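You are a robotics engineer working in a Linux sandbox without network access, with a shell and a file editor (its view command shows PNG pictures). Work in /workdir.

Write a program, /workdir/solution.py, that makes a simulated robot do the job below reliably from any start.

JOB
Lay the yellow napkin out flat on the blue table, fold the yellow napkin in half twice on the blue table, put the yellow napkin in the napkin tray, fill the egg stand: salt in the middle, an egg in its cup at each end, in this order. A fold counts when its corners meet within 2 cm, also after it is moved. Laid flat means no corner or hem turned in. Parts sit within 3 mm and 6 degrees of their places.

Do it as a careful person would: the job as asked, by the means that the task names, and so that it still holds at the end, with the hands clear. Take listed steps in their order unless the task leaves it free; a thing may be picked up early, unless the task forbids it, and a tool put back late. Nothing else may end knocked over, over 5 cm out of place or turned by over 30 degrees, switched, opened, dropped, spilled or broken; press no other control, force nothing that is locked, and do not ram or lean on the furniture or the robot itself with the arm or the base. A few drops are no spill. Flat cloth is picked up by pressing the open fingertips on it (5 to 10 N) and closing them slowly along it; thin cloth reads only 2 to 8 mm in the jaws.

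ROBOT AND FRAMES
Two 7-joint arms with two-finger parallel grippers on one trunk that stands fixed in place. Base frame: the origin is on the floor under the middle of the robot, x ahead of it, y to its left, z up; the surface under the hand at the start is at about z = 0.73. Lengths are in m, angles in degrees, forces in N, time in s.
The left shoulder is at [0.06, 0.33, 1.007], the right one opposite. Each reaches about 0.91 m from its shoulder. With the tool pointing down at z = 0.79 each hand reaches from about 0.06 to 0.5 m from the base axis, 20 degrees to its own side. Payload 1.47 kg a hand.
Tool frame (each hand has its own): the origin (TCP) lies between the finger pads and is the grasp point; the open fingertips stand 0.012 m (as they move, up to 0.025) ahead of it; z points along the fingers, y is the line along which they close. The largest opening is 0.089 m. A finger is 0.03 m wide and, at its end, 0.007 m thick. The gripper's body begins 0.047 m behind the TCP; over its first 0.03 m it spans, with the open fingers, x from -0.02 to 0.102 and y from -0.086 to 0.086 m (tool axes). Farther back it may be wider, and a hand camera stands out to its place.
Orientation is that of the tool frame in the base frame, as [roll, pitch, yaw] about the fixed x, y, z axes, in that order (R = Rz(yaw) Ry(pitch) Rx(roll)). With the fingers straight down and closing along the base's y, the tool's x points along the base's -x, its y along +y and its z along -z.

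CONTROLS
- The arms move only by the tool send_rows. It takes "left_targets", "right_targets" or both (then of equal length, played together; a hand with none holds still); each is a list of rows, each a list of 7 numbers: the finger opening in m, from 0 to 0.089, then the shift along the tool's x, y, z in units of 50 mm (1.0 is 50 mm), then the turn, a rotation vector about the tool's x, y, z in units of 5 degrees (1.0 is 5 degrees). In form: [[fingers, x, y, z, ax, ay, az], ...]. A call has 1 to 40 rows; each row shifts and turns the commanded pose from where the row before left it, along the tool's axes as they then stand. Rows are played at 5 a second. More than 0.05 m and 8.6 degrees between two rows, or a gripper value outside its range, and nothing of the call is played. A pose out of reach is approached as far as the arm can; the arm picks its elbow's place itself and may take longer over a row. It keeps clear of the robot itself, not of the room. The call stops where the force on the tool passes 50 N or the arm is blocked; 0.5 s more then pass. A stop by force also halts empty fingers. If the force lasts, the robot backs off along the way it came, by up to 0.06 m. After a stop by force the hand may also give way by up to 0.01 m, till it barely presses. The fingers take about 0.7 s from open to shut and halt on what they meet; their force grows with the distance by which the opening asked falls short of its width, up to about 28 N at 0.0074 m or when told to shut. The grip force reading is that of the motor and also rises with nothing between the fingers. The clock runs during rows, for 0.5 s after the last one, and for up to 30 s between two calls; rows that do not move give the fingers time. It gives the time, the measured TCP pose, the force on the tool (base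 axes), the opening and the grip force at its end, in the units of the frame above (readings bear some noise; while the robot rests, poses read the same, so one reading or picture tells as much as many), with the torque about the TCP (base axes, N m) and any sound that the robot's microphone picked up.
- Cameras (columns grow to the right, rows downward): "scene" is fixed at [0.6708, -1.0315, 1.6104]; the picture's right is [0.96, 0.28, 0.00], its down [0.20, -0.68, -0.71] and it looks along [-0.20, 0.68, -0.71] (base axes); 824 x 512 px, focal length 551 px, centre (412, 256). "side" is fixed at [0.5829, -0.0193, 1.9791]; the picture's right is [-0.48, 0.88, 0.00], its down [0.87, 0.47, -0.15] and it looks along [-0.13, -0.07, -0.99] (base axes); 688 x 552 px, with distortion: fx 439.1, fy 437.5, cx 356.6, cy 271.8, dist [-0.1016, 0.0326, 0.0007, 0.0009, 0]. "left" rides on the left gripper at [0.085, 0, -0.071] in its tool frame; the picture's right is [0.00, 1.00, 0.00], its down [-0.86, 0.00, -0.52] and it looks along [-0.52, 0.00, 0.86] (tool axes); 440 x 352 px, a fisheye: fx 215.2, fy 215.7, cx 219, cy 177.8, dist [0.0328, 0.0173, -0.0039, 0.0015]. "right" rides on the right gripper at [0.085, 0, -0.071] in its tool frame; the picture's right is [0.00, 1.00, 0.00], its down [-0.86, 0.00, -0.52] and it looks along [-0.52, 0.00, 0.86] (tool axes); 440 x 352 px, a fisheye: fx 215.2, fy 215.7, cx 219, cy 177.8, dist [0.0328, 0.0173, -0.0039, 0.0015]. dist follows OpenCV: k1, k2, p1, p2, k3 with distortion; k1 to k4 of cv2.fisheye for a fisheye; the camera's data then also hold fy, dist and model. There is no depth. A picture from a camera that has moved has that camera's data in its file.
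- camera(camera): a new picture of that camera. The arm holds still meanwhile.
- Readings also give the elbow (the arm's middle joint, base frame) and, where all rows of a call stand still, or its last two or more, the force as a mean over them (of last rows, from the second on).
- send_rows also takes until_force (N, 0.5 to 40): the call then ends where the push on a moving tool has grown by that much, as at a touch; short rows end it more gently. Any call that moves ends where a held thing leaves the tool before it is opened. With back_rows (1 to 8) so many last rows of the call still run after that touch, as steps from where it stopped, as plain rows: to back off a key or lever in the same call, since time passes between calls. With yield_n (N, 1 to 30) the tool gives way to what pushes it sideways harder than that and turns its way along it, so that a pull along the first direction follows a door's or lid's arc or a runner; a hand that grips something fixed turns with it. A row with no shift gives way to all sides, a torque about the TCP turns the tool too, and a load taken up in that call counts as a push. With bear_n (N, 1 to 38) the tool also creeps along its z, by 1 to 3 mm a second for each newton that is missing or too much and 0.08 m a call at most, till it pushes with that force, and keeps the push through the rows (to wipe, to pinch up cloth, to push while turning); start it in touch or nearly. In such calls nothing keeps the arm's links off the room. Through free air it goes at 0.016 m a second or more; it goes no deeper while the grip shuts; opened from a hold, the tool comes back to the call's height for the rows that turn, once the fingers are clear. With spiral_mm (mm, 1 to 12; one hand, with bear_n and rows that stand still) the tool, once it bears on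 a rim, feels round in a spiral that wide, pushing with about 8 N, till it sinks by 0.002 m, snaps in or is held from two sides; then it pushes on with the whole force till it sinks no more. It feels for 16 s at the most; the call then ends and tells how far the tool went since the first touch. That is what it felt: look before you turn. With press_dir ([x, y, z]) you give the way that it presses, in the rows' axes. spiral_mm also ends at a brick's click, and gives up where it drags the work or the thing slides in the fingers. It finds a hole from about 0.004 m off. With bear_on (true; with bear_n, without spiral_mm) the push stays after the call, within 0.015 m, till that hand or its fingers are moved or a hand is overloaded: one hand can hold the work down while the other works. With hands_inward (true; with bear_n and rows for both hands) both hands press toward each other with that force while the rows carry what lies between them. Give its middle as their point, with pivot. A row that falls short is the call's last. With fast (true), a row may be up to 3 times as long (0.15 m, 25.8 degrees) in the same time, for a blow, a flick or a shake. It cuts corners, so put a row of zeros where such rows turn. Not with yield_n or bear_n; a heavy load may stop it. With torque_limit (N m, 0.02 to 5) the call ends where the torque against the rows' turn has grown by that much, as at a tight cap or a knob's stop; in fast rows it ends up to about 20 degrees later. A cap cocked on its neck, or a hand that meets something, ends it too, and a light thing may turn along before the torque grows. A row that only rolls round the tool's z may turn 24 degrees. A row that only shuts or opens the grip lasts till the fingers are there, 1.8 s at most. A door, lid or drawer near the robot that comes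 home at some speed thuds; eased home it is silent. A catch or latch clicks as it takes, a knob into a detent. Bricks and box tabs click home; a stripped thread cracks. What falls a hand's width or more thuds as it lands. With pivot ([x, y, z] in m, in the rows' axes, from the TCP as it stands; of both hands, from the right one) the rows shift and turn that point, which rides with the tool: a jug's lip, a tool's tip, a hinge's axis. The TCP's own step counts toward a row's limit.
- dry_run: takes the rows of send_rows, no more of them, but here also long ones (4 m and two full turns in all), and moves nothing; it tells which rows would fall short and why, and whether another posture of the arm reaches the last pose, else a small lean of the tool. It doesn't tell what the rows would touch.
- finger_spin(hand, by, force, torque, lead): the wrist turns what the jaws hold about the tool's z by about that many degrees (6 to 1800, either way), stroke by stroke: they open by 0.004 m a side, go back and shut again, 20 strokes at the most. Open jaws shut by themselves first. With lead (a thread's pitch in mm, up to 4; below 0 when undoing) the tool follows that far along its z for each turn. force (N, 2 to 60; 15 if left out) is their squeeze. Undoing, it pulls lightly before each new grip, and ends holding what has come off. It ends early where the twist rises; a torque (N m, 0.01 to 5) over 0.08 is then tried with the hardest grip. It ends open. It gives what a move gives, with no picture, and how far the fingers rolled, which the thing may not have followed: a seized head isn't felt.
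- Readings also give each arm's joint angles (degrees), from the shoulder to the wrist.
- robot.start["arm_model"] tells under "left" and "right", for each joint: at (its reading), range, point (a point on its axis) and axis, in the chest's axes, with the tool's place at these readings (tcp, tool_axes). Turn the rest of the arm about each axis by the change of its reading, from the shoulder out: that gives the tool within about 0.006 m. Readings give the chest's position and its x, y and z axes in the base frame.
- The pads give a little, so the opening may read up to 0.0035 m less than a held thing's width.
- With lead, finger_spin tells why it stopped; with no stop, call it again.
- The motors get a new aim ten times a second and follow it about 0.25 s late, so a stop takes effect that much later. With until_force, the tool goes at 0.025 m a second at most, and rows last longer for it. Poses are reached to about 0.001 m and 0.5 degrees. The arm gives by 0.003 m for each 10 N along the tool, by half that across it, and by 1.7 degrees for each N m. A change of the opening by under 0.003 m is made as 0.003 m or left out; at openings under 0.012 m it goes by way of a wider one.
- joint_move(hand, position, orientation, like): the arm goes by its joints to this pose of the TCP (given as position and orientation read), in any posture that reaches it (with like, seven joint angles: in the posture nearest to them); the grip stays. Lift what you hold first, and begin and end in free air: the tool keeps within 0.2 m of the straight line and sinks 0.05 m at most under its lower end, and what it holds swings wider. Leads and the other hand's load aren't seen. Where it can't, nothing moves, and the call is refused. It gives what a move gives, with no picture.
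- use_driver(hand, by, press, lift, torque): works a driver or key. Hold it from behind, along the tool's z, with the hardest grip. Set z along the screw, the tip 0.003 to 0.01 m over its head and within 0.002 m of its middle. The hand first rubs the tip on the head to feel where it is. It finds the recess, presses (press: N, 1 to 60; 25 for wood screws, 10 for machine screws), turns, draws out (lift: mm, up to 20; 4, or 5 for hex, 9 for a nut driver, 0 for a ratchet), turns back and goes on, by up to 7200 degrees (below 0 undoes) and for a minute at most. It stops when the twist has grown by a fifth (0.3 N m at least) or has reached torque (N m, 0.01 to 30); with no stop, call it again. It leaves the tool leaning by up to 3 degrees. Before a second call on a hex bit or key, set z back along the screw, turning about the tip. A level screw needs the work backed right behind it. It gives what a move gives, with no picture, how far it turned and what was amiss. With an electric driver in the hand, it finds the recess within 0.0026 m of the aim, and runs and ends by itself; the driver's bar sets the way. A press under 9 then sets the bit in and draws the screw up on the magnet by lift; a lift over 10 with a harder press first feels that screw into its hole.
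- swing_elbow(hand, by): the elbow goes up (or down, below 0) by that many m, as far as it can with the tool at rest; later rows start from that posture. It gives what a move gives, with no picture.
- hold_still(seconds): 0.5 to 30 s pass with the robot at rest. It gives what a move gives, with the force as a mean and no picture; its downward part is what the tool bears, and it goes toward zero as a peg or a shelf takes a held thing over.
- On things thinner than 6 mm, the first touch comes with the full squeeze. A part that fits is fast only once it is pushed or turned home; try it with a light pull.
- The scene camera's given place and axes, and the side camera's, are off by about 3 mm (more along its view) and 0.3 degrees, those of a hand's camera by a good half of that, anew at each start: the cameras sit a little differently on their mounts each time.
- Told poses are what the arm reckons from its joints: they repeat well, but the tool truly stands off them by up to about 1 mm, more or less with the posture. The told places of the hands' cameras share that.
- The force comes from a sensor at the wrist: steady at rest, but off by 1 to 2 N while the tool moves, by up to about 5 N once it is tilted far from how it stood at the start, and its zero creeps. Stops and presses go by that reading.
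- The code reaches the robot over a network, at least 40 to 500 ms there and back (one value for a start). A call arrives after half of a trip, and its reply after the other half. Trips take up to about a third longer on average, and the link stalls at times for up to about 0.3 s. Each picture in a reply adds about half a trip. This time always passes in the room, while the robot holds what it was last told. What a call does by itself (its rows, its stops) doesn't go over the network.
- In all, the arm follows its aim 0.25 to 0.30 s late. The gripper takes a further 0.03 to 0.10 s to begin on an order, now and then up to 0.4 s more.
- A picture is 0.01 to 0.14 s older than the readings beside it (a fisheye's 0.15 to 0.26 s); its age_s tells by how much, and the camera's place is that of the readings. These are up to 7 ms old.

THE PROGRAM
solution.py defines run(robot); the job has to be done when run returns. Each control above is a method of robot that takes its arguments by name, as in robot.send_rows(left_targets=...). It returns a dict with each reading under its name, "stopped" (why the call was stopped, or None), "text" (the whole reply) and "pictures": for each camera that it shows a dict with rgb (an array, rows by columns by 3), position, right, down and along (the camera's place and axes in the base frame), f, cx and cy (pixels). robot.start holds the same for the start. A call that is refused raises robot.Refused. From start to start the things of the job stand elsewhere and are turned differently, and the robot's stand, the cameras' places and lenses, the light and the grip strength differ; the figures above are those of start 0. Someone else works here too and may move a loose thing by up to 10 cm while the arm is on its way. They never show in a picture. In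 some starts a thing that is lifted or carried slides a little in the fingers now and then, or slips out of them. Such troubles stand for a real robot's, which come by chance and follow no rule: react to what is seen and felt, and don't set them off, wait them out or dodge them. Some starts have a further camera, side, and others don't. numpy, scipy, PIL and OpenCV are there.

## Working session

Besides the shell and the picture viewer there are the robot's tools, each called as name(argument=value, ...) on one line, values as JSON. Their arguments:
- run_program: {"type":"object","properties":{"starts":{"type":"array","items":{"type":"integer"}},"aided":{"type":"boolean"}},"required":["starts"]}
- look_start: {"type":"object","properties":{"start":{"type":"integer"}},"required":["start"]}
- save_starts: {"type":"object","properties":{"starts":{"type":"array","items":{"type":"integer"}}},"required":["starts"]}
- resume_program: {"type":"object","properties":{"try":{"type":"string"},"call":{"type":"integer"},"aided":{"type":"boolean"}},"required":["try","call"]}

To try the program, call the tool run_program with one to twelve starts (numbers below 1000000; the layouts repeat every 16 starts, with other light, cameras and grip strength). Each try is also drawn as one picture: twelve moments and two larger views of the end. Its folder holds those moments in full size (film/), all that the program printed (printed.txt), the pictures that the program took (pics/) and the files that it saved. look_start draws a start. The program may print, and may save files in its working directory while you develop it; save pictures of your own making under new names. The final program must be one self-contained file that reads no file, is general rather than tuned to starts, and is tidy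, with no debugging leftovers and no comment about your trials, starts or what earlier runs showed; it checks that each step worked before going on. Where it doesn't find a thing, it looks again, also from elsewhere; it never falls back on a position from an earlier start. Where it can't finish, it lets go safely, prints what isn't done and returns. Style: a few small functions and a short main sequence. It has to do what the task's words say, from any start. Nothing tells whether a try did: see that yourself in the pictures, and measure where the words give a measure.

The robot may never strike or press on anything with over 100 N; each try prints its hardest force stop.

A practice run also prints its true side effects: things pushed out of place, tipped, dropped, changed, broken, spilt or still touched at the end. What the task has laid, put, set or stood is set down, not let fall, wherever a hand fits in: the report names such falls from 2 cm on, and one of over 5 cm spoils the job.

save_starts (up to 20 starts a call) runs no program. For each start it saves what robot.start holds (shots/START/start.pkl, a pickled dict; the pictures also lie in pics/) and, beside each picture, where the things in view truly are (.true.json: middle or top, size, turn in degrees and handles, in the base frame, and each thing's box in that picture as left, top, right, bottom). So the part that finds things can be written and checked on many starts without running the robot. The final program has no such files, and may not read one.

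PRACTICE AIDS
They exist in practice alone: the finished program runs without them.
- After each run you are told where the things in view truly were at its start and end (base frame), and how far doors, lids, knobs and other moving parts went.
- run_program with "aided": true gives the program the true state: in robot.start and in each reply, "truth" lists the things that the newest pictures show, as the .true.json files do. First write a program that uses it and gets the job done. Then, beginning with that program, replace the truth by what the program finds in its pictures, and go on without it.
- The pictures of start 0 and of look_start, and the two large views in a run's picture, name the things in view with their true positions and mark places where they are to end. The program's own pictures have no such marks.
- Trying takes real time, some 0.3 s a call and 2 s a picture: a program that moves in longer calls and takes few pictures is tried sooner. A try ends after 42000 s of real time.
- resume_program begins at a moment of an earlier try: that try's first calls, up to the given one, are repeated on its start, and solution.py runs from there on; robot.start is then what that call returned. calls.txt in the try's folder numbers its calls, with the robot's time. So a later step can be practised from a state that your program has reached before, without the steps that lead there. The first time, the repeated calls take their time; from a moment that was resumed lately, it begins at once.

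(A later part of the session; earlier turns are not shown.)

```bash
cd /workdir; cat src/h_fold.py src/y_debug.py src/z_main.py; cat exp/lib3.py exp/e33.py
```

```text
# ---------------------------------------------------------------- sliding, folding and stowing

LOOSEN = 0, 0.04, (-0.017, 0.004), (-0.015, 0.012), (-0.015, 0.04), (-0.015, 0.11)
TILTED = 25, 0.035, (-0.012, 0.004), (-0.015, 0.012), (-0.02, 0.04), (-0.02, 0.11)
SHUT = 0.012            # the opening of fingers that press on the cloth


def swept(corners, goal, spin, bow=np.zeros(2)):
    """The places that these points pass as their middle goes to the goal, bowing aside, and they turn about it."""
    middle = corners.mean(0)
    return np.array([middle + share * (goal - middle) + np.sin(np.pi * share) * bow + (corners - middle) @ turn(UP, share * spin)[:2, :2].T
                     for share in np.linspace(0, 1, 7)])


def slide(arms, table, outline, way, centre, spins):
    """Presses the napkin with both hands, brings it to this centre and turns it by one of the spins; gives that spin."""
    corners = outline.facing(-way)
    shift = (centre - corners.mean(0)) @ way
    for spin in spins:
        goal = centre + (max(0, table.front + 0.02 - swept(corners, centre, spin)[-1, :, 0].min()), 0)

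        def clearance(bow):
            rims = np.concatenate([resample(stage, 60) for stage in swept(corners, goal, spin, bow)])
            return min(0.012, table.room(rims).min(), rims[:, 0].min() - table.front) - 0.05 * np.linalg.norm(bow)
        stages = swept(corners, goal, spin, max(np.mgrid[-0.09:0.04:0.03, -0.04:0.05:0.02].reshape(2, -1).T, key=clearance))
        depths = (0.4, 0.6)[::int(np.sign(spin))] if abs(spin) > 30 else (0.7 if shift > 0 else 0.2,) * 2
        weights = {h: np.array([(1 - depth) * side, (1 - depth) * (1 - side), depth * (1 - side), depth * side])
                   for h, depth, side in zip(HANDS, depths, (0.88, 0.12))}

        def pose(stage, height):
            spots = {h: weights[h] @ stages[stage] for h in HANDS}
            return {h: tips_at(xy, height, reaching(h, at(xy, TABLE + TIPS + height), 180 * SIDE[h] + spin * (stage / 6 - 0.5)), SHUT) for h, xy in spots.items()}
        path = [pose(stage, 0) for stage in range(7)]
        if all(is_clear(table, leg) for leg in path) and arms.can(pose(0, 0.12), *path[::2]):
            log('SLIDE', spin, goal - corners.mean(0))
            if not (arms.travel(pose(0, 0.12)) or arms.move(pose(0, 0.02), {**pose(0, 0.004), 'step': 0.009})):
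                arms.move({'rows': 6, **{h: () for h in HANDS}}, bear_n=4)
                sunk = {h: UP * (arms.position(h)[2] - path[0][h][0][2]) for h in HANDS}
                arms.move(*({h: (p + sunk[h], axes) for h, (p, axes, _) in leg.items()} for leg in path[1:]), step=0.015, bear_n=4)
            arms.move({'step': 0.015, **{h: (arms.position(h) + UP * 0.03,) for h in HANDS}}, {h: (arms.position(h) + UP * 0.11,) for h in HANDS})
            truth(arms, 'slid')
            return spin
    raise Failed('there is no room to slide the napkin')


def near_ends(outline, a, b, insets):
    """Two sites on the rim, these distances from the ends of the side from a to b."""
    along = unit(b - a)
    return [Site(0, outline.nearest(xy), normal(along), 1.0, 1.0) for xy in (a + insets[0] * along, b - insets[1] * along)]


def fold(arms, table, outline, way, insets, weights):
    """Takes the near side by both ends and lays it on the far side. The weights tell which end has to meet best."""
    (a, b, c, d), bite = outline.facing(-way), TUNE['fold_bite']
    sites, targets = near_ends(outline, a, b, insets), [s.xy for s in near_ends(outline, c, d, insets[::-1])][::-1]
    yaw = bearing(targets[0] - targets[1]) - 90
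    pairs = itertools.product(*(grips_at(table, h, site, bite) for h, site in zip(HANDS, sites)))
    for (_, g), (_, h) in sorted(pairs, key=lambda pair: sum(cost - 0.0005 * abs(grip.yaw) for cost, grip in pair)):
        bar = Bar([g, h])
        end = weights @ (targets - np.outer((1, -1), heading(yaw + 90)) * bar.span / 2) - (bite - 0.011) * heading(yaw)
        length = np.linalg.norm(end - bar.middle)
        path = (0.75 * length, 0.07), (0.5 * length, 0.115), (0.25 * length, 0.08), (0.015, 0.03)
        legs = bar.laying(end, yaw, unit(end - bar.middle), path, TILTED if TUNE['tilted'] else LOOSEN)
        if bar.can_turn(yaw) and bar.can(arms, table, legs):
            mark(outline, bar)
            log('FOLD', TUNE, 'end', end, 'yaw', yaw, 'span', bar.span, 'targets', np.array(targets), 'sites', np.array([s.xy for s in sites]))
            truth(arms, 'before')
            if pinch(arms, bar.grips):
                return False
            truth(arms, 'lifted')
            lay(arms, legs)
            truth(arms, 'released')
            return True
    raise Failed('there is no room to fold the napkin')


def towing(table, start, yaw, end, way, trail):
    """Curves that tow the napkin from the start to the end so that it comes to lie this way: (cost, places, its yaws)."""
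    t = np.linspace(0, 1, 25)[:, None]
    for lead, swing, run in itertools.product((0.06, 0.12, 0.2, 0.3), (-60, -30, 0, 30, 60), (0.1, 0.2, 0.3, 0.4)):
        path = (1 - t) ** 3 * start + 3 * t * (1 - t) * ((1 - t) * (start + lead * heading(yaw + swing)) + t * (end - run * way)) + t ** 3 * end
        yaws, sharpest = [yaw], 0
        for step in np.diff(path, axis=0):
            sharpest = max(sharpest, abs(wrapped(bearing(step) - yaws[-1])))
            yaws.append(yaws[-1] + np.degrees(cross(heading(yaws[-1]), step) / trail))
        astray = max(0, table.front + 0.08 - path[:, 0].min()) + 0.3 * max(0, path[:, 0].max() - 0.7)
        yield abs(wrapped(yaws[-1] - bearing(way))) + max(0, sharpest - 60) + 0.2 * sharpest + 1000 * astray, path, yaws


def stow(arms, table, patch, outline, crease, closed):
    """Raises the folded napkin by the corner from which all its layers hang, and tows it over the tray's rim."""
    corners, bite, tray, high = outline.quadrangle(), TUNE['stow_bite'], table.one('tray'), TUNE['high']
    if TUNE['corner']:
        corner, half, base = corners[np.argmax(corners @ closed)], CLOTH / 4 * np.sqrt(2), 45
        site = Site(0, outline.nearest(corner), unit(corners.mean(0) - corner), 1.0, 1.0)
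    else:
        (a, b, c, d), half, base = outline.facing(crease), CLOTH / 4, 0
        site = Site(0, outline.nearest((a + b) / 2), normal(unit(b - a)), 0.0, 0.0)
    ways = [heading(tray.yaw + base + 90 * k) for k in range(4)]
    tows = [tow for way in ways for tow in towing(table, site.xy + bite * site.inward, bearing(-site.inward), tray.xy + way * (half - bite + 0.008), way, 0.135 if high < 0.15 else 0.05)]
    for (cost, path, yaws), (_, grip) in itertools.product(sorted(tows, key=lambda tow: tow[0])[:20], grips_at(table, 'right', site, bite)):
        bar = Bar([grip], yaws[0])
        gone = np.r_[0, np.cumsum(np.linalg.norm(np.diff(path, axis=0), axis=1))]
        heights = np.minimum(high, np.minimum(0.03 + 1.5 * gone, 0.013 + 0.9 * (gone[-1] - gone)))
        legs = [bar.pose(*stage) for stage in zip(path[1:-1], heights[1:], yaws[1:])] + bar.laying(path[-1], yaws[-1], heading(yaws[-1]), (), LOOSEN, 0.008)
        if bar.can_turn(min(yaws)) and bar.can_turn(max(yaws)) and bar.can(arms, table, legs):
            mark(outline, bar)
            log('STOW', TUNE, 'cost', cost, 'tray', tray.xy, tray.yaw, 'turn', yaws[-1] - yaws[0])
            make_room(arms, patch, bar)
            truth(arms, 'before')
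            if pinch(arms, [grip]):
                return False
            truth(arms, 'lifted')
            for part in (legs[:8], legs[8:13], legs[13:18]):
                arms.move(*part, step=0.025)
                truth(arms, 'towed')
            lay(arms, legs[18:])
            truth(arms, 'stowed')
            return True
    raise Failed('there is no room to lay the napkin in the tray')

# ---- debugging
ARMS = []
NOTES = [0]
RNG = []
LAST = []


def log(*items):
    def short(v):
        if isinstance(v, (float, np.floating)):
            return f'{v:.3f}'
        if isinstance(v, np.ndarray):
            return str(np.round(v, 4).tolist())
        if isinstance(v, dict) and 'own_corners' in v:
            return f"own={v['own_corners']} top={v['top_z']} open={v['lies_open']}"
        return v.split('; the commanded')[0][:200] if isinstance(v, str) else str(v)
    with open('log.txt', 'a') as f:
        f.write(f"{ARMS[0].state['time']:6.1f} " + ' '.join(short(v) for v in items) + '\n')


def napkin(arms, fresh=False):
    if fresh:
        arms.state.update(arms.robot.camera(camera='scene'))
    t = arms.state.get('truth') or []
    found = [o for o in (t['things'] if isinstance(t, dict) else t) if o['name'] == 'yellow napkin']
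    return found[0] if found else None


SCENES = [(.67, -1.03), (.76, -1.04), (.48, .76), (.62, .54), (.76, .59), (.15, -.87), (.75, -.92), (.71, .47), (.5, 1.14), (.01, .42), (.7, .74), (.63, 1.24), (.72, -.97), (.72, -.93), (.61, .96), (.76, .96)]


def layout():
    return int(np.linalg.norm(np.array(SCENES) - ARMS[0].robot.start['pictures']['scene']['position'][:2], axis=1).argmin())


def retune(stage):
    order = [0, 1, 2, 3, 4, 5, 6, 7, 9, 10, 14, 15, 8, 11, 12, 13]
    k = order.index(layout())
    TUNE.update(fold_bite=(0.024, 0.033, 0.044)[(k + stage * (1 + k // 6)) % 3], tilted=bool((k // 3 + stage) % 2))
    TUNE['corner'], TUNE['high'] = ((True, 0.09), (False, 0.075), (False, 0.19))[(k + k // 3) % 3]


def truth(arms, tag):
    n = napkin(arms, True)
    if n:
        c = np.array(n['own_corners'])
        log('TRUTH', tag, 'apart', round(1000 * spatial.distance.pdist(c).max()), n)
        return c


def shot(arms, hand, tag):
    NOTES[0] += 1
    im = cv2.resize(arms.picture(hand)['rgb'][20:290, 70:370, ::-1], None, fx=2, fy=2, interpolation=cv2.INTER_CUBIC)
    cv2.imwrite(f'shot_{NOTES[0]:02d}_{tag}.png', im)


def mark(o, bar):
    name, im, px = LAST
    for g in bar.grips:
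        cv2.arrowedLine(im, px(g.start - g.site.inward * g.opening / 2), px(g.start + g.site.inward * g.opening / 2), (0, 0, 255) if g.hand == 'right' else (255, 0, 0), 3, tipLength=.3)
    cv2.putText(im, str(list(TUNE.values())[2:]), (5, 478), 0, .8, (0, 0, 0), 2)
    cv2.imwrite(name, im)


def peek(arms, hands, tag):
    NOTES[0] += 1
    crops = [arms.picture(h)['rgb'][140:290, 145:295, ::-1] for h in hands]
    im = cv2.resize(np.hstack(crops + [np.zeros_like(crops[0])] * (2 - len(crops))), None, fx=2, fy=2, interpolation=cv2.INTER_CUBIC)
    cv2.putText(im, f"{arms.state['time']:.0f} {tag} {[round(arms.width(h) * 1000, 1) for h in hands]}", (5, 290), 0, .8, (0, 255, 0), 2)
    cv2.imwrite(f'peek_{NOTES[0]:02d}_{tag}.png', im)


def note(arms, o):
    pic = o.view.pic
    view = Overhead(pic, o.view.xy.mean((0, 1)), 0.26)
    im = np.ascontiguousarray(cv2.remap(pic['rgb'], view.uv, None, cv2.INTER_CUBIC)[::-1, ::-1, ::-1])
    px = lambda p: tuple(int(round(x)) for x in (np.array(im.shape[1::-1]) - 1 - (np.asarray(p[:2]) - view.origin)[::-1] / view.cell))
    for i in o.tips:
        if o.corner(i) > 0:
            cv2.putText(im, f'{o.corner(i):.1f}', px(o.rim[i]), 0, .7, (255, 255, 255), 2)
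    n = napkin(arms, True)
    for p in n['own_corners'] if n else []:
        cv2.drawMarker(im, px(p), (0, 255, 0), 0, 12, 2)
    cv2.putText(im, f"t={arms.state['time']:.0f} a={o.spread:.2f}", (5, 510), 0, 1, (0, 0, 0), 2)
    NOTES[0] += 1
    cv2.imwrite(f'nap_{NOTES[0]:02d}.png', im)
    LAST[:] = f'nap_{NOTES[0]:02d}.png', im, px
    log('view', NOTES[0], o.spread, np.round(o.sides(), 3), np.round(o.blunt() * 1000), n)
    log('quad', o.quadrangle())
    log('joints', *(np.round(arms.state[h + '_joint angles']).astype(int) for h in HANDS))


def note_things(arms, view, found, merit):
    pic = [p for p in arms.state['pictures'].values()][-1]
    im = np.ascontiguousarray(cv2.remap(pic['rgb'], view.uv, None, cv2.INTER_CUBIC)[..., ::-1])
    names = {'cup': 'egg cup', 'egg': 'boiled egg', 'salt': 'salt shaker', 'holder': 'pulp egg holder', 'stand': 'egg stand', 'tray': 'tray'}
    NOTES[0] += 1
    for t in found:
        cv2.polylines(im, [np.round((view.silhouette(t.body()) - view.origin) / view.cell * 8).astype(np.int32)[:, ::-1]], True, (0, 0, 255), 1, cv2.LINE_AA, 3)
        T = arms.state.get('truth') or []
        T = [o.get('centre', o.get('top')) for o in (T['things'] if isinstance(T, dict) else T) if o['name'] == names[t.kind]]
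        error = min((t.xy - c[:2] for c in T), key=np.linalg.norm) * 1000 if T else None
        log('seen', NOTES[0], t.kind, t.xy, t.foot, 'lying' if t.lying else '', round(t.yaw), merit, 'err', None if error is None else np.round(error, 1))
    cv2.imwrite(f'thing_{NOTES[0]:02d}.png', im[::-1, ::-1])


def seated(arms):
    T = arms.state.get('truth') or []
    T = T['things'] if isinstance(T, dict) else T
    stand = [o['centre'] for o in T if o['name'] == 'egg stand']
    if not stand:
        return 'no stand in truth'
    rel = lambda o: np.round((np.array(o['centre']) - stand[0]) * 1000).astype(int).tolist()[:2]
    return ' '.join(f"{o['name'].split()[-1]}{rel(o)}z{o['foot_top_z'][0]}t{o['tilt']}".replace(' ', '') for o in T
                    if o['name'] in ('egg cup', 'boiled egg', 'salt shaker') and abs(rel(o)[0]) < 40)


def run(robot):
    arms = Arms(robot)
    ARMS.append(arms)
    try:
        table = Table(arms)
        patch = choose_patch(table)
        log('PATCH', patch.centre, patch.yaw, 'front', table.front, 'tray', table.one('tray').xy, table.one('tray').yaw)
        if any(t.kind in RADIUS and t.foot == TABLE and gap(patch.corners, t.xy) < 0.06 for t in table.things):
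            calibrate(arms, table)
            clear_patch(arms, table, patch)
        avoid, rng = [], np.random.default_rng(0)
        for attempt in range(9):
            outline = view_napkin(arms, table, patch.centre)
            if outline.is_flat() or attempt > 4 and outline.spread > 0.93:
                break
            if attempt == 8:
                return
            failed = spread(arms, table, patch, outline, avoid, lambda: rng.uniform(0, 0.2))
            avoid = avoid + failed if failed else []
        calibrate_right(arms, outline.middle)
        outline = view_napkin(arms, table, outline.middle)
        a, b, c, d = corners = outline.facing(-patch.away)
        skew = bearing(a + d - b - c) - 90 - patch.yaw
        if corners[:, 0].min() < table.front + 0.014 or np.linalg.norm(corners.mean(0) - patch.centre) > 0.03 or abs(skew) > 10:
            slide(arms, table, outline, patch.away, patch.centre, [-skew, 0])
            outline = view_napkin(arms, table, patch.centre)

        def twice(step):
            nonlocal outline
            for attempt in range(2):
                done = step()
                outline = view_napkin(arms, table, patch.centre)
                if done:
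                    return done
            raise Failed('twice')
        retune(0)
        twice(lambda: fold(arms, table, outline, patch.away, (INSET, INSET), np.array([0.5, 0.5])))
        spin = twice(lambda: slide(arms, table, outline, patch.away, patch.centre, (75, 60, 50, -75, -60, -50)))
        side = int(np.sign(spin))
        way = heading(patch.yaw + spin - 90 * side)
        retune(1)
        twice(lambda: fold(arms, table, outline, way, (0.028, INSET)[::side], np.array([1.0, 0.0][::side])))
        table.survey(arms, {'right': ['tray']})
        for attempt in range(2):
            done = stow(arms, table, patch, outline, -way, -way - side * normal(way))
            outline = view_napkin(arms, table, table.one('tray').xy if done else patch.centre)
            if done:
                break
    except Exception:
        import traceback
        log(*traceback.format_exc().split('\n')[-6:])


def start(robot):
    """no survey; layout 12"""
    arms = Arms(robot)
    ARMS.append(arms)
    table = Table.__new__(Table)
    table.front, table.left = 0.42, 0.445
    table.things = [Thing('tray', (0.678, -0.331), -109), Thing('stand', (0.715, 0.27), 90), Thing('holder', (0.5, 0.27), 90),
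                    Thing('salt', (0.603, 0.241)), Thing('egg', (0.442, 0.225))]
    arms.hue['right'] = table_hue(robot.start['pictures']['right'])
    return arms, table, Patch((0.605, -0.02), 0)


def run(robot):
    try:
        main(*start(robot))
    except Exception:
        import traceback
        log(*traceback.format_exc().split('\n')[-8:])

TENT = 0, 0.045, (-0.019, 0.004), (-0.019, 0.012), (-0.019, 0.04), (-0.019, 0.11)


def own(arms):
    return np.array(napkin(arms, True)['own_corners'])


def fold_back(arms, table, patch, outline, bar, hems, yaw, bite, reach, held):
    """held: the xy of the held corners that have to meet"""
    way, inward = heading(yaw), heading(bar.yaw)
    sideways = [(xy - bar.middle) @ normal(inward) for xy in held]
    hang = CLOTH - bite
    first = [bar.pose(hems + s * way, h, yaw) for s, h in ((-0.05, hang + 0.01), (0.03, hang - 0.04), (0.165, hang - 0.175), (0.12, 0.1), (0.08, 0.065))]
    mark(outline, bar)
    make_room(arms, patch, bar)
    log('CAN', arms.can({g.hand: g.open(0.12) for g in bar.grips}, {g.hand: g.open(0) for g in bar.grips}, *first))
    truth(arms, 'before')
    if pinch(arms, bar.grips):
        return False
    lift(arms, bar, outline.middle, hems - 0.05 * way, yaw, hang + 0.01)
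    truth(arms, 'hung')
    arms.move(*first[1:3], step=0.03)
    truth(arms, 'half')
    arms.move(*first[3:], {'rows': 1}, step=0.03)
    middle = hems + reach * way
    for back, height in ((0.02, 0.03), (0, 0.005)):
        for h in bar.hands:
            shot(arms, h, 'look' + h)
        c = truth(arms, 'look')
        low = c[np.argsort(np.linalg.norm(c - arms.position(bar.hands[0]), axis=1) if len(held) == 1 else -c[:, 2])[2:], :2] if back else c[index, :2]
        index = [int(np.linalg.norm(c[:, :2] - p, axis=1).argmin()) for p in low]
        if len(held) == 2:
            low = low[np.argsort(-low @ normal(way))]
            yaw = bearing(low[0] - low[1]) - 90
        middle = low.mean(0) - np.mean(sideways) * normal(heading(yaw)) + reach * heading(yaw)
        log('aim', middle, yaw, index)
        arms.move(bar.pose(middle + back * heading(yaw), height, yaw), {'rows': 1}, step=0.015)
    _, opened, stroked, raised, clear = bar.laying(middle, yaw, -heading(yaw), (), TENT)
    peek(arms, bar.hands, 'laid')
    truth(arms, 'laid')
    arms.move({**opened, 'rows': 3}, {'rows': 1})
    peek(arms, bar.hands, 'open')
    arms.move({**stroked, 'step': 0.01}, {**raised, 'step': 0.02}, clear)
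    truth(arms, 'released')
    return True


def main(arms, table, patch):
    slide(arms, table, view_napkin(arms, table, patch.centre), patch.away, patch.centre + (0.005, 0.01), [0])
    arms.lens_offset['right'] += (0.0045, -0.0028, 0)
    outline = view_napkin(arms, table, patch.centre)
    a, b, c, d = outline.facing(-patch.away)
    sites, bite = near_ends(outline, a, b, (INSET, INSET)), 0.026
    bar = Bar([min(grips_at(table, h, s, bite), key=lambda p: p[0] - 0.0005 * abs(p[1].yaw))[1] for h, s in zip(HANDS, sites)])
    fold_back(arms, table, patch, outline, bar, patch.point(-0.08, 0), patch.yaw, bite, 0.018, [outline.nearest(a), outline.nearest(b)])
    outline = view_napkin(arms, table, patch.centre)
    a, b, c, d = outline.facing(patch.left)
    site, bite = Site(0, outline.nearest((a + b) / 2), normal(unit(b - a)), 0, 0), 0.04
    grip = min(grips_at(table, 'left', site, bite), key=lambda p: p[1].axes[0, 0])[1]
    bar = Bar([grip], bearing(site.inward))
    fold_back(arms, table, patch, outline, bar, outline.middle + 0.08 * patch.left, bar.yaw, bite, 0.03, [outline.nearest(b)])
    outline = view_napkin(arms, table, patch.centre)
```

```bash
cd /workdir; cat src/d_things.py src/e_place.py; cat exp/e31.py | head -60; cat x.sh build.sh dev/show.sh
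```

```text
# ---------------------------------------------------------------- finding the rigid things

BLOCKS = {'tray': (0.245, 0.245, 0.028), 'stand': (0.192, 0.068, 0.02), 'holder': (0.128, 0.056, 0.02)}
PROFILES = {                                              # (radius, height) from the foot up
    'cup': [(0.018, 0), (0.018, 0.008), (0.009, 0.014), (0.009, 0.019), (0.019, 0.026), (0.0235, 0.035), (0.025, 0.047)],
    'salt': [(0.014, 0), (0.0155, 0.002), (0.0155, 0.048), (0.011, 0.052), (0.011, 0.061)],
    'egg': [(0.021 * np.sin(t) * (1 + 0.1 * np.cos(t)), 0.028 * (1 - np.cos(t))) for t in np.linspace(0, np.pi, 21)]}
RADIUS = {'cup': 0.025, 'egg': 0.021, 'salt': 0.0155}
WIDEST = {'cup': 0.047, 'egg': 0.028, 'salt': 0.049}      # height of the outline that is seen from above
WAIST = {'cup': 0.045, 'egg': 0.025, 'salt': 0.038}       # where the pads take a thing
LYING_TILT = {'cup': 80, 'egg': 92, 'salt': 90}
SEATS = {('holder', 'egg'): TABLE + 0.004, ('stand', 'salt'): TABLE + 0.0105,
         ('stand', 'cup'): TABLE + 0.0105, ('stand', 'egg'): TABLE + 0.035}
CIRCLE = np.array([heading(a) for a in range(0, 360, 4)])


def box(centre, size, yaw):
    a, b = heading(yaw) * size[0] / 2, heading(yaw + 90) * size[1] / 2
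    return np.asarray(centre[:2]) + np.array([a + b, b - a, -a - b, a - b])


BODIES = {**{kind: np.array([at(r * way, z) for r, z in rings for way in CIRCLE[::3]]) for kind, rings in PROFILES.items()},
          **{kind: np.array([at(p, z) for p in box((0, 0), size, 0) for z in (0, size[2])]) for kind, size in BLOCKS.items()}}


def height(kind):
    return BODIES[kind][:, 2].max()


class Thing:
    """A thing's kind and the place of its waist. A lying thing's yaw is the way in which its top lies."""

    def __init__(self, kind, xy, yaw=0.0, foot=TABLE, lying=False):
        self.kind, self.xy, self.yaw, self.foot, self.lying = kind, np.array(xy, float), yaw, foot, lying

    def axes(self):
        return turn(UP, self.yaw) @ turn((0, 1, 0), LYING_TILT[self.kind] if self.lying else 0)

    def waist(self):
        return at(self.xy, self.foot + (RADIUS[self.kind] if self.lying else WAIST.get(self.kind, 0)))

    def body(self):
        return (BODIES[self.kind] - UP * WAIST.get(self.kind, 0)) @ self.axes().T + self.waist()

    def top(self):
        return self.foot + (2 * RADIUS[self.kind] if self.lying else height(self.kind))

    def gap(self, points):
        """Distance of points on the table from this thing."""
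        if self.kind in BLOCKS:
            return gap(box(self.xy, BLOCKS[self.kind], self.yaw), points)
        if self.lying:
            middle = self.xy + heading(self.yaw) * (height(self.kind) / 2 - WAIST[self.kind])
            return gap(box(middle, (height(self.kind), 2 * RADIUS[self.kind]), self.yaw), points)
        return np.linalg.norm(points - self.xy, axis=-1) - RADIUS[self.kind]


def gap(polygon, points):
    """Distance of points from a convex counterclockwise polygon; below 0 inside it."""
    edges = np.roll(polygon, -1, 0) - polygon
    offsets = np.asarray(points)[..., None, :] - polygon
    share = np.clip((offsets * edges).sum(-1) / (edges ** 2).sum(-1), 0, 1)
    distance = np.linalg.norm(offsets - share[..., None] * edges, axis=-1).min(-1)
    return np.where((cross(edges, offsets) > 0).all(-1), -distance, distance)


def ramp(value, low, high):
    return np.clip((value - low) / (high - low), 0, 1)


def likeness(view, kind):
    """How much each place in the view has this kind's colour, from 0 to 1."""
    red, yellow, light = view.red, view.yellow, view.light
    brown = ramp(red, 0.1, 0.35) * ramp(yellow - 1.35 * red, 0.25, 0.05)
    pale = ramp(light, -0.55, -0.25) * ramp(red, 0.38, 0.28) * ramp(yellow, 0.45, 0.33)

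    def with_gloss(blue):
        shine = cv2.morphologyEx(light, cv2.MORPH_TOPHAT, disc(5))
        return np.maximum(blue, ramp(shine, 0.15, 0.35) * ramp(red, 0.3, 0.2) * cv2.dilate(blue, disc(7)))
    return {'tray': lambda: brown * ramp(light, -1.6, -1.1) * ramp(yellow - red, -0.15, 0),
            'stand': lambda: brown * ramp(light, -0.1, -0.45),
            'egg': lambda: ramp(red, 0.2, 0.36) * ramp(yellow - red, 0.22, 0.1) * ramp(light, -0.65, -0.35),
            'holder': lambda: ramp(yellow, 0.04, 0.17) * ramp(light, -1.1, -0.8) * ramp(yellow - red, 0.25, 0.15),
            'salt': lambda: pale * ramp(red + yellow, 0.05, 0.2),
            'cup': lambda: with_gloss(ramp(-yellow, 0.03, 0.2) * ramp(light, -2.2, -1.7) * ramp(light, 0.1, -0.2))}[kind]()


def spot(view, colour, kind, allowed):
    """How well a patch of this colour has the kind's size and shape at best, and the thing at that place in the view."""
    shrink = lambda image: cv2.resize(image.astype(np.float32), None, fx=0.25, fy=0.25, interpolation=cv2.INTER_AREA)
    xy, colour, allowed = shrink(view.xy), shrink(colour), shrink(allowed) > 0.5
    half = int(max(BLOCKS.get(kind, [0.05])) * 0.71 / (4 * view.cell)) + 4
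    offsets = 4 * view.cell * (np.moveaxis(np.indices((2 * half + 1,) * 2), 0, -1) - half)
    choices = []
    for yaw in range(0, {'tray': 90, 'stand': 180, 'holder': 180}.get(kind, 1), 5):
        distance = Thing(kind, (0, 0), yaw).gap(offsets)
        inside, around = distance < 0, (distance > 0.006) & (distance < 0.016)
        score = allowed * cv2.filter2D(colour, -1, inside / inside.sum() - 0.6 * around / around.sum(), borderType=cv2.BORDER_CONSTANT)
        choices.append((score.max(), Thing(kind, xy.reshape(-1, 2)[score.argmax()], yaw)))
    return best(choices)


def climb(merit, start, steps):
    """The highest merit near these values, and the values that give it."""
    count = len(start)
    result = optimize.minimize(lambda v: -merit(start + v * steps), np.zeros(count), method='Nelder-Mead', options=dict(
        initial_simplex=np.r_[np.zeros((1, count)), np.eye(count)] - 0.25, xatol=0.03, fatol=1e-3))
    return -result.fun, start + result.x * steps


def normals(ring):
    along = np.roll(ring, -1, 0) - np.roll(ring, 1, 0)
    return along[:, ::-1] * [1, -1] / np.linalg.norm(along, axis=1, keepdims=True)


def refine(view, colour, thing):
    """The thing shifted and turned till its silhouette lies on the colour's border, with the contrast there."""
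    def placed(pose):
        return Thing(thing.kind, pose[:2], pose[2], thing.foot, thing.lying)

    def contrast(pose):
        ring = resample(view.silhouette(placed(pose).body()), 120)
        steps = normals(ring) * depth * np.array([0.3, 0.65, 1])[:, None, None]
        return np.mean(view.sample(colour, ring - steps) - view.sample(colour, ring + steps))
    pose = np.r_[thing.xy, thing.yaw]
    for depth in (0.009, 0.003):
        merit, pose = climb(contrast, pose, depth * np.array([0.5, 0.5, 400]))
    return merit, placed(pose)


def settle(view, colour, rough, others):
    """Turns a place in the view into one on the table, or in a hole of the holder or the stand."""
    def standing_on(foot):
        shift = (view.lens[:2] - rough.xy) * (foot + 0.6 * height(rough.kind) - view.z) / (view.lens[2] - view.z)
        return Thing(rough.kind, rough.xy + shift, rough.yaw, foot)
    seats = [(hole, SEATS[block.kind, rough.kind]) for block in others if (block.kind, rough.kind) in SEATS for hole in holes(block)]
    foot = next((foot for hole, foot in seats if np.linalg.norm(standing_on(foot).xy - hole) < 0.018), TABLE)
    return refine(view, colour, standing_on(foot))[1]


def holes(block):
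    return [block.xy + offset * heading(block.yaw % 180) for offset in {'holder': (-0.037, 0.037), 'stand': (0, -0.064, 0.064)}[block.kind]]


def find(view, kinds, allowed, known=()):
    """Finds these kinds one after the other, each in what the earlier ones leave unexplained."""
    found = list(known)
    napkin = morph(napkin_mask(view), cv2.MORPH_DILATE, 3)
    for kind in kinds:
        colour = likeness(view, kind) * ~napkin
        rest = colour.copy()
        for other in found:
            if (other.kind, kind) not in SEATS and not ({kind, other.kind} == {'egg', 'cup'} and other.foot > TABLE):
                rest[view.covered(view.silhouette(other.body()), 0.003)] = 0
        match, thing = spot(view, rest, kind, allowed)
        if match > (0.2 if kind == 'stand' else 0.3):
            found.append(settle(view, rest if kind == 'salt' else colour, thing, found))
    return found[len(known):]


def colour_planes(view):
    return np.stack([2 * view.red, 2 * view.yellow, view.light])


def fit_outline(view, ring, pose):
    """Lays a closed outline onto the view's edges; gives how much of it lies on them, and its x, y and yaw."""
    ring, outward = ring @ [1, 1j], normals(ring) @ [1, 1j]
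    grid = np.mgrid[-1:1:13j, -1:1:13j, -1:1:7j].reshape(3, -1).T
    for blur, reach, swing in ((0.002, 0.014, 45), (0.001, 0.004, 12), (0.0007, 0.0015, 4)):
        size = blur / view.cell
        slopes = sum(way * size * ndimage.gaussian_filter(colour_planes(view), (0, size, size), order) for way, order in ((1, (0, 1, 0)), (1j, (0, 0, 1))))
        slopes *= ~morph(view.light < -3.5, cv2.MORPH_DILATE, round(3 * size) + 3)
        poses = pose + grid * (reach, reach, swing)
        spin = np.exp(1j * np.radians(poses[:, 2:]))
        cells = np.round(((poses[:, :2] - view.origin) @ [[1], [1j]] + spin * ring) / view.cell)
        across = (slopes[:, cells.real.astype(int), cells.imag.astype(int)] / (spin * outward)).real
        merit = np.tanh(np.linalg.norm(across, axis=0) / 0.14).mean(1)
        pose = poses[merit.argmax()]
    return merit.max(), pose


def fit_circle(pic, xy, z, radius):
    """How clearly a level circle shows near this place, and its centre."""
    view = Overhead(pic, xy, 0.06, z, 0.0005)
    merit, pose = fit_outline(view, radius * CIRCLE, np.r_[xy, 0])
    rings = (radius + np.arange(-0.004, 0.003, 0.0005))[:, None, None] * CIRCLE
    sharpness = lambda centre: sum((np.diff(view.sample(plane, centre + rings).mean(1)) ** 2).sum() for plane in colour_planes(view))
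    return merit, climb(sharpness, pose[:2], 0.0015)[1]


def fit_from_above(pic, rough, floor):
    """The thing fitted closely, standing where it was seen or lying on this floor, with the merit of the fit."""
    kind, lowered = rough.kind, height(rough.kind) / 2 - WAIST[rough.kind]
    merit, centre = fit_circle(pic, rough.xy, rough.foot + WIDEST[kind], RADIUS[kind])
    choices = [(merit + 0.06, Thing(kind, centre, foot=rough.foot))]
    view = Overhead(pic, rough.xy, 0.06, floor + RADIUS[kind] + 0.002, 0.0005)
    side = np.array(PROFILES[kind])[:, ::-1] - (height(kind) / 2, 0)
    for yaw in range(0, 360, 90):
        merit, pose = fit_outline(view, resample(np.r_[side * (1, -1), side[::-1]], 90), np.r_[rough.xy, yaw])
        choices.append((merit, Thing(kind, pose[:2] - lowered * heading(pose[2]), pose[2], floor, lying=True)))
    return best(choices)


def table_edges(pic):
    """The x of the table's front edge and the y of its left edge."""
    view = Overhead(pic, (0.5, 0.1), np.array([0.35, 0.5]), cell=0.002)
    blue = morph((np.abs(view.red + view.yellow) < 0.16) & (view.light > -0.8), cv2.MORPH_OPEN, 7)
    blue |= morph(napkin_mask(view), cv2.MORPH_DILATE, 1)
    labels, count = ndimage.label(blue)
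    if count == 0:
        raise Failed('the blue table is not in view')
    table = labels == np.bincount(labels[blue]).argmax()
    front = np.percentile(table.argmax(0)[table.any(0)], 40)
    left = np.percentile((table.shape[1] - 1 - table[:, ::-1].argmax(1))[table.any(1)], 80)
    return view.origin + view.cell * np.array([front + 3, left])


# ---------------------------------------------------------------- the table and what stands on it

SMALL = ['stand', 'holder', 'egg', 'egg', 'cup', 'cup', 'salt']
CLEAR = 0.865                                             # TCP height that passes over everything


def eye(xy, height, yaw):
    """The pose from which a hand's camera sees a place clear of its own fingers."""
    return at(xy + heading(yaw) * (0.085 - 0.27 * height), TABLE + height - 0.071), down(yaw), OPEN


class Table:
    """The table's front and left edges, and the rigid things on it."""

    def __init__(self, arms):
        arms.travel({h: ((0.33, 0.27 * SIDE[h], 1.08), down(0), OPEN) for h in HANDS})
        self.front, self.left = table_edges(arms.picture('left'))
        self.things = []
        self.survey(arms, {'left': SMALL, 'right': ['tray']})

    def spot(self, from_front, from_left):
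        return np.array([self.front + from_front, self.left - from_left])

    def all(self, kind):
        return [t for t in self.things if t.kind == kind]

    def one(self, kind):
        return self.all(kind)[0]

    def on_top(self, xy):
        return (xy[..., 0] > self.front - 0.005) & (xy[..., 0] < self.front + 0.55) & (np.abs(self.left - 0.51 - xy[..., 1]) < 0.5)

    def survey(self, arms, wanted):
        """Finds the kinds wanted of each hand's camera, from further places if need be."""
        middles = {'left': self.spot(0.18, 0.23), 'right': self.spot(0.23, 0.76)}
        for shift, yaw in (((0, 0), 0), ((0.02, 0), 90), ((-0.04, 0.08), 45), ((0.04, 0.14), 135)):
            arms.travel({h: eye(middles[h] + np.multiply(shift, (1, -SIDE[h])), 0.4, yaw * SIDE[h]) for h in wanted})
            for hand, kinds in wanted.items():
                view = Overhead(arms.picture(hand), middles[hand], 0.34)
                self.things = [t for t in self.things if t.kind not in kinds]
                self.things += find(view, kinds, self.on_top(view.xy), self.things)
            wanted = {h: kinds for h, kinds in wanted.items() if any(len(self.all(k)) < kinds.count(k) for k in kinds)}
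            if not wanted:
                return
        raise Failed('not everything was found on the table')

    def room(self, xy, skip=None):
        """Free table around these places."""
        return np.min([t.gap(xy) for t in self.things if t is not skip], 0)

    def leeway(self, points, skip=()):
        """How near these points in space come to the things, or to the cabinet at the table's left end."""
        beside = lambda t: np.abs(t.gap(points[:, :2]) + 0.003) - 0.003 if t.kind == 'tray' else t.gap(points[:, :2])
        gaps = [np.maximum(beside(t), points[:, 2] - t.top()) for t in self.things if t not in skip]
        return np.min([*gaps, np.maximum(self.left - points[:, 1], points[:, 2] - 0.9)])

    def floor(self, xy, margin, skip=()):
        """The height of what lies under these places, or within the margin of them."""
        return np.max([np.where(t.gap(xy) < margin, t.top(), TABLE) for t in self.things if t not in skip], 0)


class Patch:
    """A square of table for the napkin, with its own axes: away from the robot, and to the left."""

    def __init__(self, centre, yaw):
        self.centre, self.yaw = np.asarray(centre), yaw
        self.away, self.left = heading(yaw), heading(yaw + 90)
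        self.corners = box(centre, (CLOTH, CLOTH), yaw)

    def point(self, away, left):
        return self.centre + away * self.away + left * self.left
< truncated lines 290-300 >
..., CLOTH), yaw)[:, 0].max()
        room, edge = outside(fixed).min(1), centres[:, 0] - depth - table.front
        merit = (np.minimum(room, 0.02) + 0.2 * np.minimum(room, 0.05) + np.minimum(edge, 0.02) - 0.0002 * abs(yaw)
                 - 0.002 * (outside(loose) < 0.06).sum(1) - 0.15 * np.maximum(0, centres[:, 0] + depth - 0.68))
        choices.append((merit.max(), Patch(centres[merit.argmax()], yaw)))
    return best(choices)[1]


# ---------------------------------------------------------------- moving cups, eggs and salt

DEPTH = {'cup': 0.009, 'egg': 0.018, 'salt': 0.017}       # of a thing's waist ahead of the TCP
SQUEEZE = 0.006
RIMS = {'salt': (TABLE + 0.02, 0.0165), 'cup': (TABLE + 0.02, 0.019), 'egg': (TABLE + 0.0575, 0.025)}     # of what takes each
PROBES = np.array([(0, 0, 0), (1.6, 0, 0), (-1.6, 0, 0), (0, 1.4, 0), (0, -1.4, 0), (3.2, 0, 0), (-3.2, 0, 0)]) / 1000


def rise(arms):
    return {'left': (at(arms.position('left'), max(CLEAR, arms.position('left')[2])),)}


def look_down(arms, xy, yaw=180):
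    """A picture from the left camera, right above this place."""
    p = at(xy + 0.085 * heading(yaw), CLEAR)
    arms.travel(rise(arms), {'left': (p, reaching('left', p, yaw), 0.02)}, {})
    return arms.picture('left')


def find_rim(arms, table, kind, index, yaw=180):
    """The middle of the hole or cup in the stand that is to take this kind; looks for the stand anew if it is not there."""
    for attempt in range(3):
        stand = table.one('stand')
        hole = holes(stand)[index]
        merit, centre = fit_circle(look_down(arms, hole, yaw), hole, *RIMS[kind])
        log('rim', kind, index, merit, (centre - hole) * 1000)
        if merit > 0.68:
            stand.xy += centre - hole
            return centre
        table.survey(arms, {'left': SMALL})
    raise Failed(f'the place for the {kind} in the egg stand is not to be seen')


def calibrate(arms, table):
    """Finds how the left camera sits on its mount: its error turns with the hand, the stand does not."""
    first, second = (find_rim(arms, table, 'salt', 0, yaw) for yaw in (90, 270))
    if np.linalg.norm(second - first) < 0.014:
        arms.lens_offset['left'] += down(90).T @ at(second - first, 0) / 2
    log('lens', arms.lens_offset['left'] * 1000)


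def locate(arms, table, thing):
    """Fits a thing closely from right above it, following it if it has moved; False if it is not seen."""
    others = [t for t in table.things if t is not thing]
    for attempt in range(4):
        aim, pic = thing.xy, look_down(arms, thing.xy)
        view = Overhead(pic, aim, 0.2, thing.waist()[2])
        rough = find(view, [thing.kind], table.on_top(view.xy) & (np.linalg.norm(view.xy - aim, axis=-1) < 0.15), others)
        if not rough:
            return False
        merit, found = fit_from_above(pic, rough[0], table.floor(rough[0].xy, 0, [t for t in table.things if t.kind in RADIUS]))
        note_things(arms, view, [found], merit)
        vars(thing).update(vars(found))
        if np.linalg.norm(thing.xy - aim) < 0.009:
            return merit > 0.5
    return False


def still_there(arms, thing):
    view = Overhead(arms.picture('left'), thing.xy, 0.09, thing.waist()[2])
    contrast, seen = refine(view, likeness(view, thing.kind), thing)
    log('still', contrast, (seen.xy - thing.xy) * 1000)
    return contrast > 0.15 and np.linalg.norm(seen.xy - thing.xy) < 0.008


def grasp_pose(thing, yaw, lean=0):
    """The left hand's pose for a thing, leaning over its top by so much if it lies."""
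    axes = reaching('left', thing.waist() + UP * 0.02, yaw) @ turn((0, 1, 0), -lean)
    return thing.waist() + axes @ (0.006 * (lean > 0 and thing.kind == 'egg'), 0, -DEPTH[thing.kind]), axes


def grasp_yaw(table, thing, skip=None):
    """The yaw at which the left hand has the most room at a thing."""
    beneath = [t for t in table.things if t is skip or t.gap(thing.xy) < 0]

    def merit(yaw):
        p, axes = grasp_pose(thing, yaw)
        return min(0.02, table.leeway(hand_points(p, axes, 2 * RADIUS[thing.kind] + 0.022), beneath)) - 0.05 * abs(axes[2, 1]) - 2e-5 * abs(yaw - 135)
    return max([yaw for yaw in thing.yaw % 180 + np.array([0, 180]) if yaw < 325] if thing.lying else range(30, 271, 15), key=merit)


class Hold:
    """A thing in the left hand, and the hand's pose in that thing's own axes."""

    def __init__(self, arms, thing):
        hand = arms.axes('left')
        offset = hand.T @ (arms.position('left') - thing.waist()) * (1, 0, 1)
        self.arms, self.thing, self.axes = arms, thing, thing.axes().T @ hand
        self.offset, self.body = self.axes @ offset, (thing.body() - thing.waist()) @ hand - offset

    def pose(self, goal):
        return goal.waist() + goal.axes() @ self.offset, goal.axes() @ self.axes

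    def firm(self):
        return abs(self.arms.width('left') - 2 * RADIUS[self.thing.kind]) < SQUEEZE - 0.0017


def release(arms, thing):
    """Lets a thing slide out of the fingers before they open wide and rise."""
    arms.move({'left': (None, None, arms.width('left') + 0.003), 'rows': 2}, {'rows': 4},
              {'left': (None, None, 2 * RADIUS[thing.kind] + 0.015)}, {'rows': 2},
              {'left': (arms.position('left') + UP * 0.03,), 'step': 0.015}, rise(arms))


def hover(arms, thing, p, axes):
    arms.move({'left': (at(p, CLEAR), axes)},
              {'left': (at(p, max(0.82, thing.top() + 0.035)), None, 2 * RADIUS[thing.kind] + 0.022)}, {'rows': 2})


def grasp(arms, thing, p, axes):
    """Comes down round a thing and takes it; None if the fingers meet something on the way or do not hold it."""
    arms.move({'left': (p, axes)}, {'rows': 1}, step=0.005, until_force=6)
    if arms.position('left')[2] < p[2] + (0.02 if thing.lying else 0.005):
        arms.move({'left': (None, None, 2 * RADIUS[thing.kind] - SQUEEZE)})
        hold = Hold(arms, thing)
        log('picked', thing.kind, arms.width('left'), arms.state['left_grasp_force'], arms.position('left') - p)
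        if hold.firm():
            return hold
    release(arms, thing)


def pick(arms, table, thing, lean=0):
    """Looks closely and takes a thing; None if that fails."""
    for attempt in range(3):
        if not locate(arms, table, thing):
            return None
        yaw = (thing.yaw + 180) % 360 if lean and thing.lying else grasp_yaw(table, thing)
        pose = grasp_pose(thing, yaw, lean * thing.lying)
        hover(arms, thing, *pose)
        if still_there(arms, thing):
            thing.yaw = thing.yaw if thing.lying else yaw
            return grasp(arms, thing, *pose)


def carry(arms, table, hold, goal):
    """Takes what is held to just above the goal, no higher than the things on the way demand."""
    start, end = (pack('left', *pose, arms.grip['left']) for pose in ((arms.position('left'), arms.axes('left')), hold.pose(goal)))
    poses = [unpack(v) for v in np.linspace(start, end, 6 + int(np.linalg.norm((end - start)[:3]) / 0.02))]
    bodies = [np.r_[p + hold.body @ axes.T, hand_points(p, axes, opening)] for p, axes, opening in poses]
    lifts = [(table.floor(body[:, :2], 0.012, [hold.thing]) + 0.008 - body[:, 2]).max() for body in bodies]
    lifts = ndimage.maximum_filter1d(np.maximum(lifts, 0.008), 3)
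    arms.move(*({'left': (p + UP * lift, axes)} for (p, axes, _), lift in zip(poses, lifts)), step=0.025)


def lower(arms, hold, goal, shift):
    """Lowers what is held till it touches; gives how high above the goal that was."""
    p, axes = hold.pose(goal)
    p = p + axes @ shift
    arms.move({'left': (at(p, arms.position('left')[2] + 0.003 * shift.any()), axes)}, {'rows': 1})
    arms.move({'left': (p - UP * 0.012,)}, step=0.0025, until_force=3)
    log('lower', goal.kind, shift * 1000, (arms.position('left') - p) * 1000, arms.width('left'))
    return arms.position('left')[2] - p[2]


def put(arms, table, hold, goal):
    """Sets down what is held. If it does not go into its hole, after some feeling about, it is set aside instead."""
    snug = goal.foot > TABLE and goal.kind != 'egg'
    slack, high = 0.005 if snug else 0.018, np.inf
    carry(arms, table, hold, goal)
    for shift in PROBES if snug else PROBES[:1]:
        if hold.firm() and high > slack:
            high = lower(arms, hold, goal, shift)
    held = hold.firm()
    if held and goal.foot > TABLE and not -0.006 < high < slack:
        put(arms, table, hold, spare_place(table, hold.thing))
        return False
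    if held:
        vars(hold.thing).update(vars(goal))
    release(arms, goal)
    return held


def free_spot(table, merit):
    """The place on the table that the left hand reaches with the most merit."""
    grid = np.mgrid[table.front + 0.04:0.68:0.01, table.left - 0.55:table.left - 0.06:0.01].reshape(2, -1).T
    return grid[np.argmax(merit(grid) + in_reach('left', np.c_[grid, np.full(len(grid), 0.78)], down(0)))]


def spare_place(table, thing, patch=None):
    """Somewhere to leave a thing as it is: a standing egg in its holder, the rest on free table outside the patch."""
    if thing.kind == 'egg' and not thing.lying:
        hole = max(holes(table.one('holder')), key=lambda xy: min(t.gap(xy) for t in table.all('egg') if t is not thing))
        place = Thing('egg', hole, foot=SEATS['holder', 'egg'])
    else:
        def merit(xy):
            room = np.minimum(table.room(xy, thing), gap(patch.corners, xy) - 0.03 if patch else 1)
            return np.minimum(room, 0.06) - 0.01 * np.linalg.norm(xy - thing.xy, axis=1)
        place = Thing(thing.kind, free_spot(table, merit), thing.yaw, lying=thing.lying)
    if not place.lying:
        place.yaw = grasp_yaw(table, place, thing)
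    return place


def clear_patch(arms, table, patch):
    """Sets aside what stands in the napkin's way."""
    for attempt in range(10):
        thing = next((t for t in table.things if t.kind in RADIUS and t.foot == TABLE and gap(patch.corners, t.xy) < 0.06), None)
        if thing is None:
            return
        hold = pick(arms, table, thing)
        if hold:
            put(arms, table, hold, spare_place(table, thing, patch))
        table.survey(arms, {'left': SMALL})
    raise Failed('the table is not clear for the napkin')


def bench(table, thing):
    """A place with room for the hand to lean both ways over a thing that lies with its top away from the robot."""
    def merit(xy):
        room = np.min([table.room(xy + (x, y), thing) for x in np.linspace(-0.1, 0.1, 5) for y in (-0.04, 0, 0.04)], 0)
        reached = in_reach('left', np.c_[xy + (0.01, 0), np.full(len(xy), 0.77)], down(180) @ turn((0, 1, 0), -30))
        room = np.minimum(room, xy[:, 0] - table.front - 0.04)
        return np.minimum(room, 0.04) - 0.02 * np.linalg.norm(xy - thing.xy, axis=1) + reached * (xy[:, 1] < table.left - 0.11)
    return free_spot(table, merit)


def take_upright(arms, table, thing):
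    """Takes a thing so that it can be set upright. One that lies is laid on free table and taken with a leaning hand."""
    hold = pick(arms, table, thing)
    if hold and thing.lying:
        hold = put(arms, table, hold, Thing(thing.kind, bench(table, thing), lying=True)) and pick(arms, table, thing, lean=30)
        if hold and thing.kind != 'egg':
            hold = put(arms, table, hold, Thing(thing.kind, thing.xy)) and pick(arms, table, thing)
    return hold


def sits(arms, kind, rim):
    """Whether a thing of this kind shows at this place in the stand, and whether it sits squarely there."""
    pic, z = look_down(arms, rim), SEATS['stand', kind] + WIDEST[kind]
    view = Overhead(pic, rim, 0.04, z)
    merit, centre = fit_circle(pic, rim, z, RADIUS[kind])
    there = view.sample(likeness(view, kind), rim + 0.7 * RADIUS[kind] * CIRCLE).mean() > 0.35
    log('sits', kind, there, merit, (centre - rim) * 1000, seated(arms))
    return there, there and merit > 0.8 and np.linalg.norm(centre - rim) < 0.003


def lift_out(arms, table, egg):
    """Takes a leaning egg from its cup, with the fingertips above the rim, and leaves it on free table."""
    p, axes = grasp_pose(egg, egg.yaw)
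    hover(arms, egg, p, axes)
    hold = grasp(arms, egg, p + UP * 0.0075, axes)
    if not hold:
        raise Failed('an egg leans in its cup')
    put(arms, table, hold, Thing('egg', bench(table, egg), egg.yaw))


def seat(arms, table, kind, index):
    """Brings a thing of this kind to its place in the stand and looks at whether it sits there."""
    rim, stand = find_rim(arms, table, kind, index), table.one('stand')
    choose = max if index == 2 else min
    thing = choose(table.all(kind), key=lambda t: np.linalg.norm(t.xy - holes(stand)[1]))
    hold = take_upright(arms, table, thing)
    if not hold:
        return False
    put(arms, table, hold, Thing(kind, rim, stand.yaw % 180 - 90 * thing.lying, SEATS['stand', kind]))
    there, square = sits(arms, kind, rim)
    if there:
        vars(thing).update(vars(Thing(kind, rim, stand.yaw % 180 + 90, SEATS['stand', kind])))
    if there and not square and kind == 'egg':
        lift_out(arms, table, thing)
    return square


def fill_stand(arms, table):
    arms.travel({'right': aside('right', (0, table.left - 0.4))})
    table.survey(arms, {'left': SMALL})
    for kind, index in (('salt', 0), ('cup', 1), ('cup', 2), ('egg', 1), ('egg', 2)):
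        for attempt in range(5):
            done = seat(arms, table, kind, index)
            log('SEAT', kind, index, done, seated(arms))
            if done:
                break
            table.survey(arms, {'left': [kind] * SMALL.count(kind)})
        else:
            raise Failed(f'the {kind} is not in its place in the egg stand')


def main(arms, table, patch):
    outline = view_napkin(arms, table, patch.centre)
    calibrate_right(arms, outline.middle)
    retune(1)
    outline = view_napkin(arms, table, patch.centre)
    fold(arms, table, outline, patch.away, (INSET, INSET), np.array([0.5, 0.5]))
    outline = view_napkin(arms, table, patch.centre)
    spin = slide(arms, table, outline, patch.away, patch.centre, (75, -75, 60, -60, 50, -50))
    outline = view_napkin(arms, table, patch.centre)
    side = int(np.sign(spin))
    way = heading(patch.yaw + spin - 90 * side)
    fold(arms, table, outline, way, (0.028, INSET)[::side], np.array([1.0, 0.0][::side]))
    outline = view_napkin(arms, table, patch.centre)
    stow(arms, table, patch, outline, -way, -way - side * normal(way))
    view_napkin(arms, table, table.one('tray').xy)
cat src/[a-y]_*.py "$@" > solution.py; python3 -c "import solution"
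cd /workdir; cat src/[a-z]_*.py > solution.py; python3 -c "import solution"
# sheet of napkin views and peeks of one run folder
rm -f v/b.png
rm -f v/a.png; python3 mont.py v/a.png 5 384 $1/nap_* 2>/dev/null; python3 mont.py v/b.png 5 384 $(ls $1/peek_* $1/shot_* 2>/dev/null | sort -t_ -k3); python3 -c "
import cv2,numpy as np
cv2.imwrite('v/m.jpg',np.vstack([i for i in map(cv2.imread,('v/a.png','v/b.png')) if i is not None]))"
```

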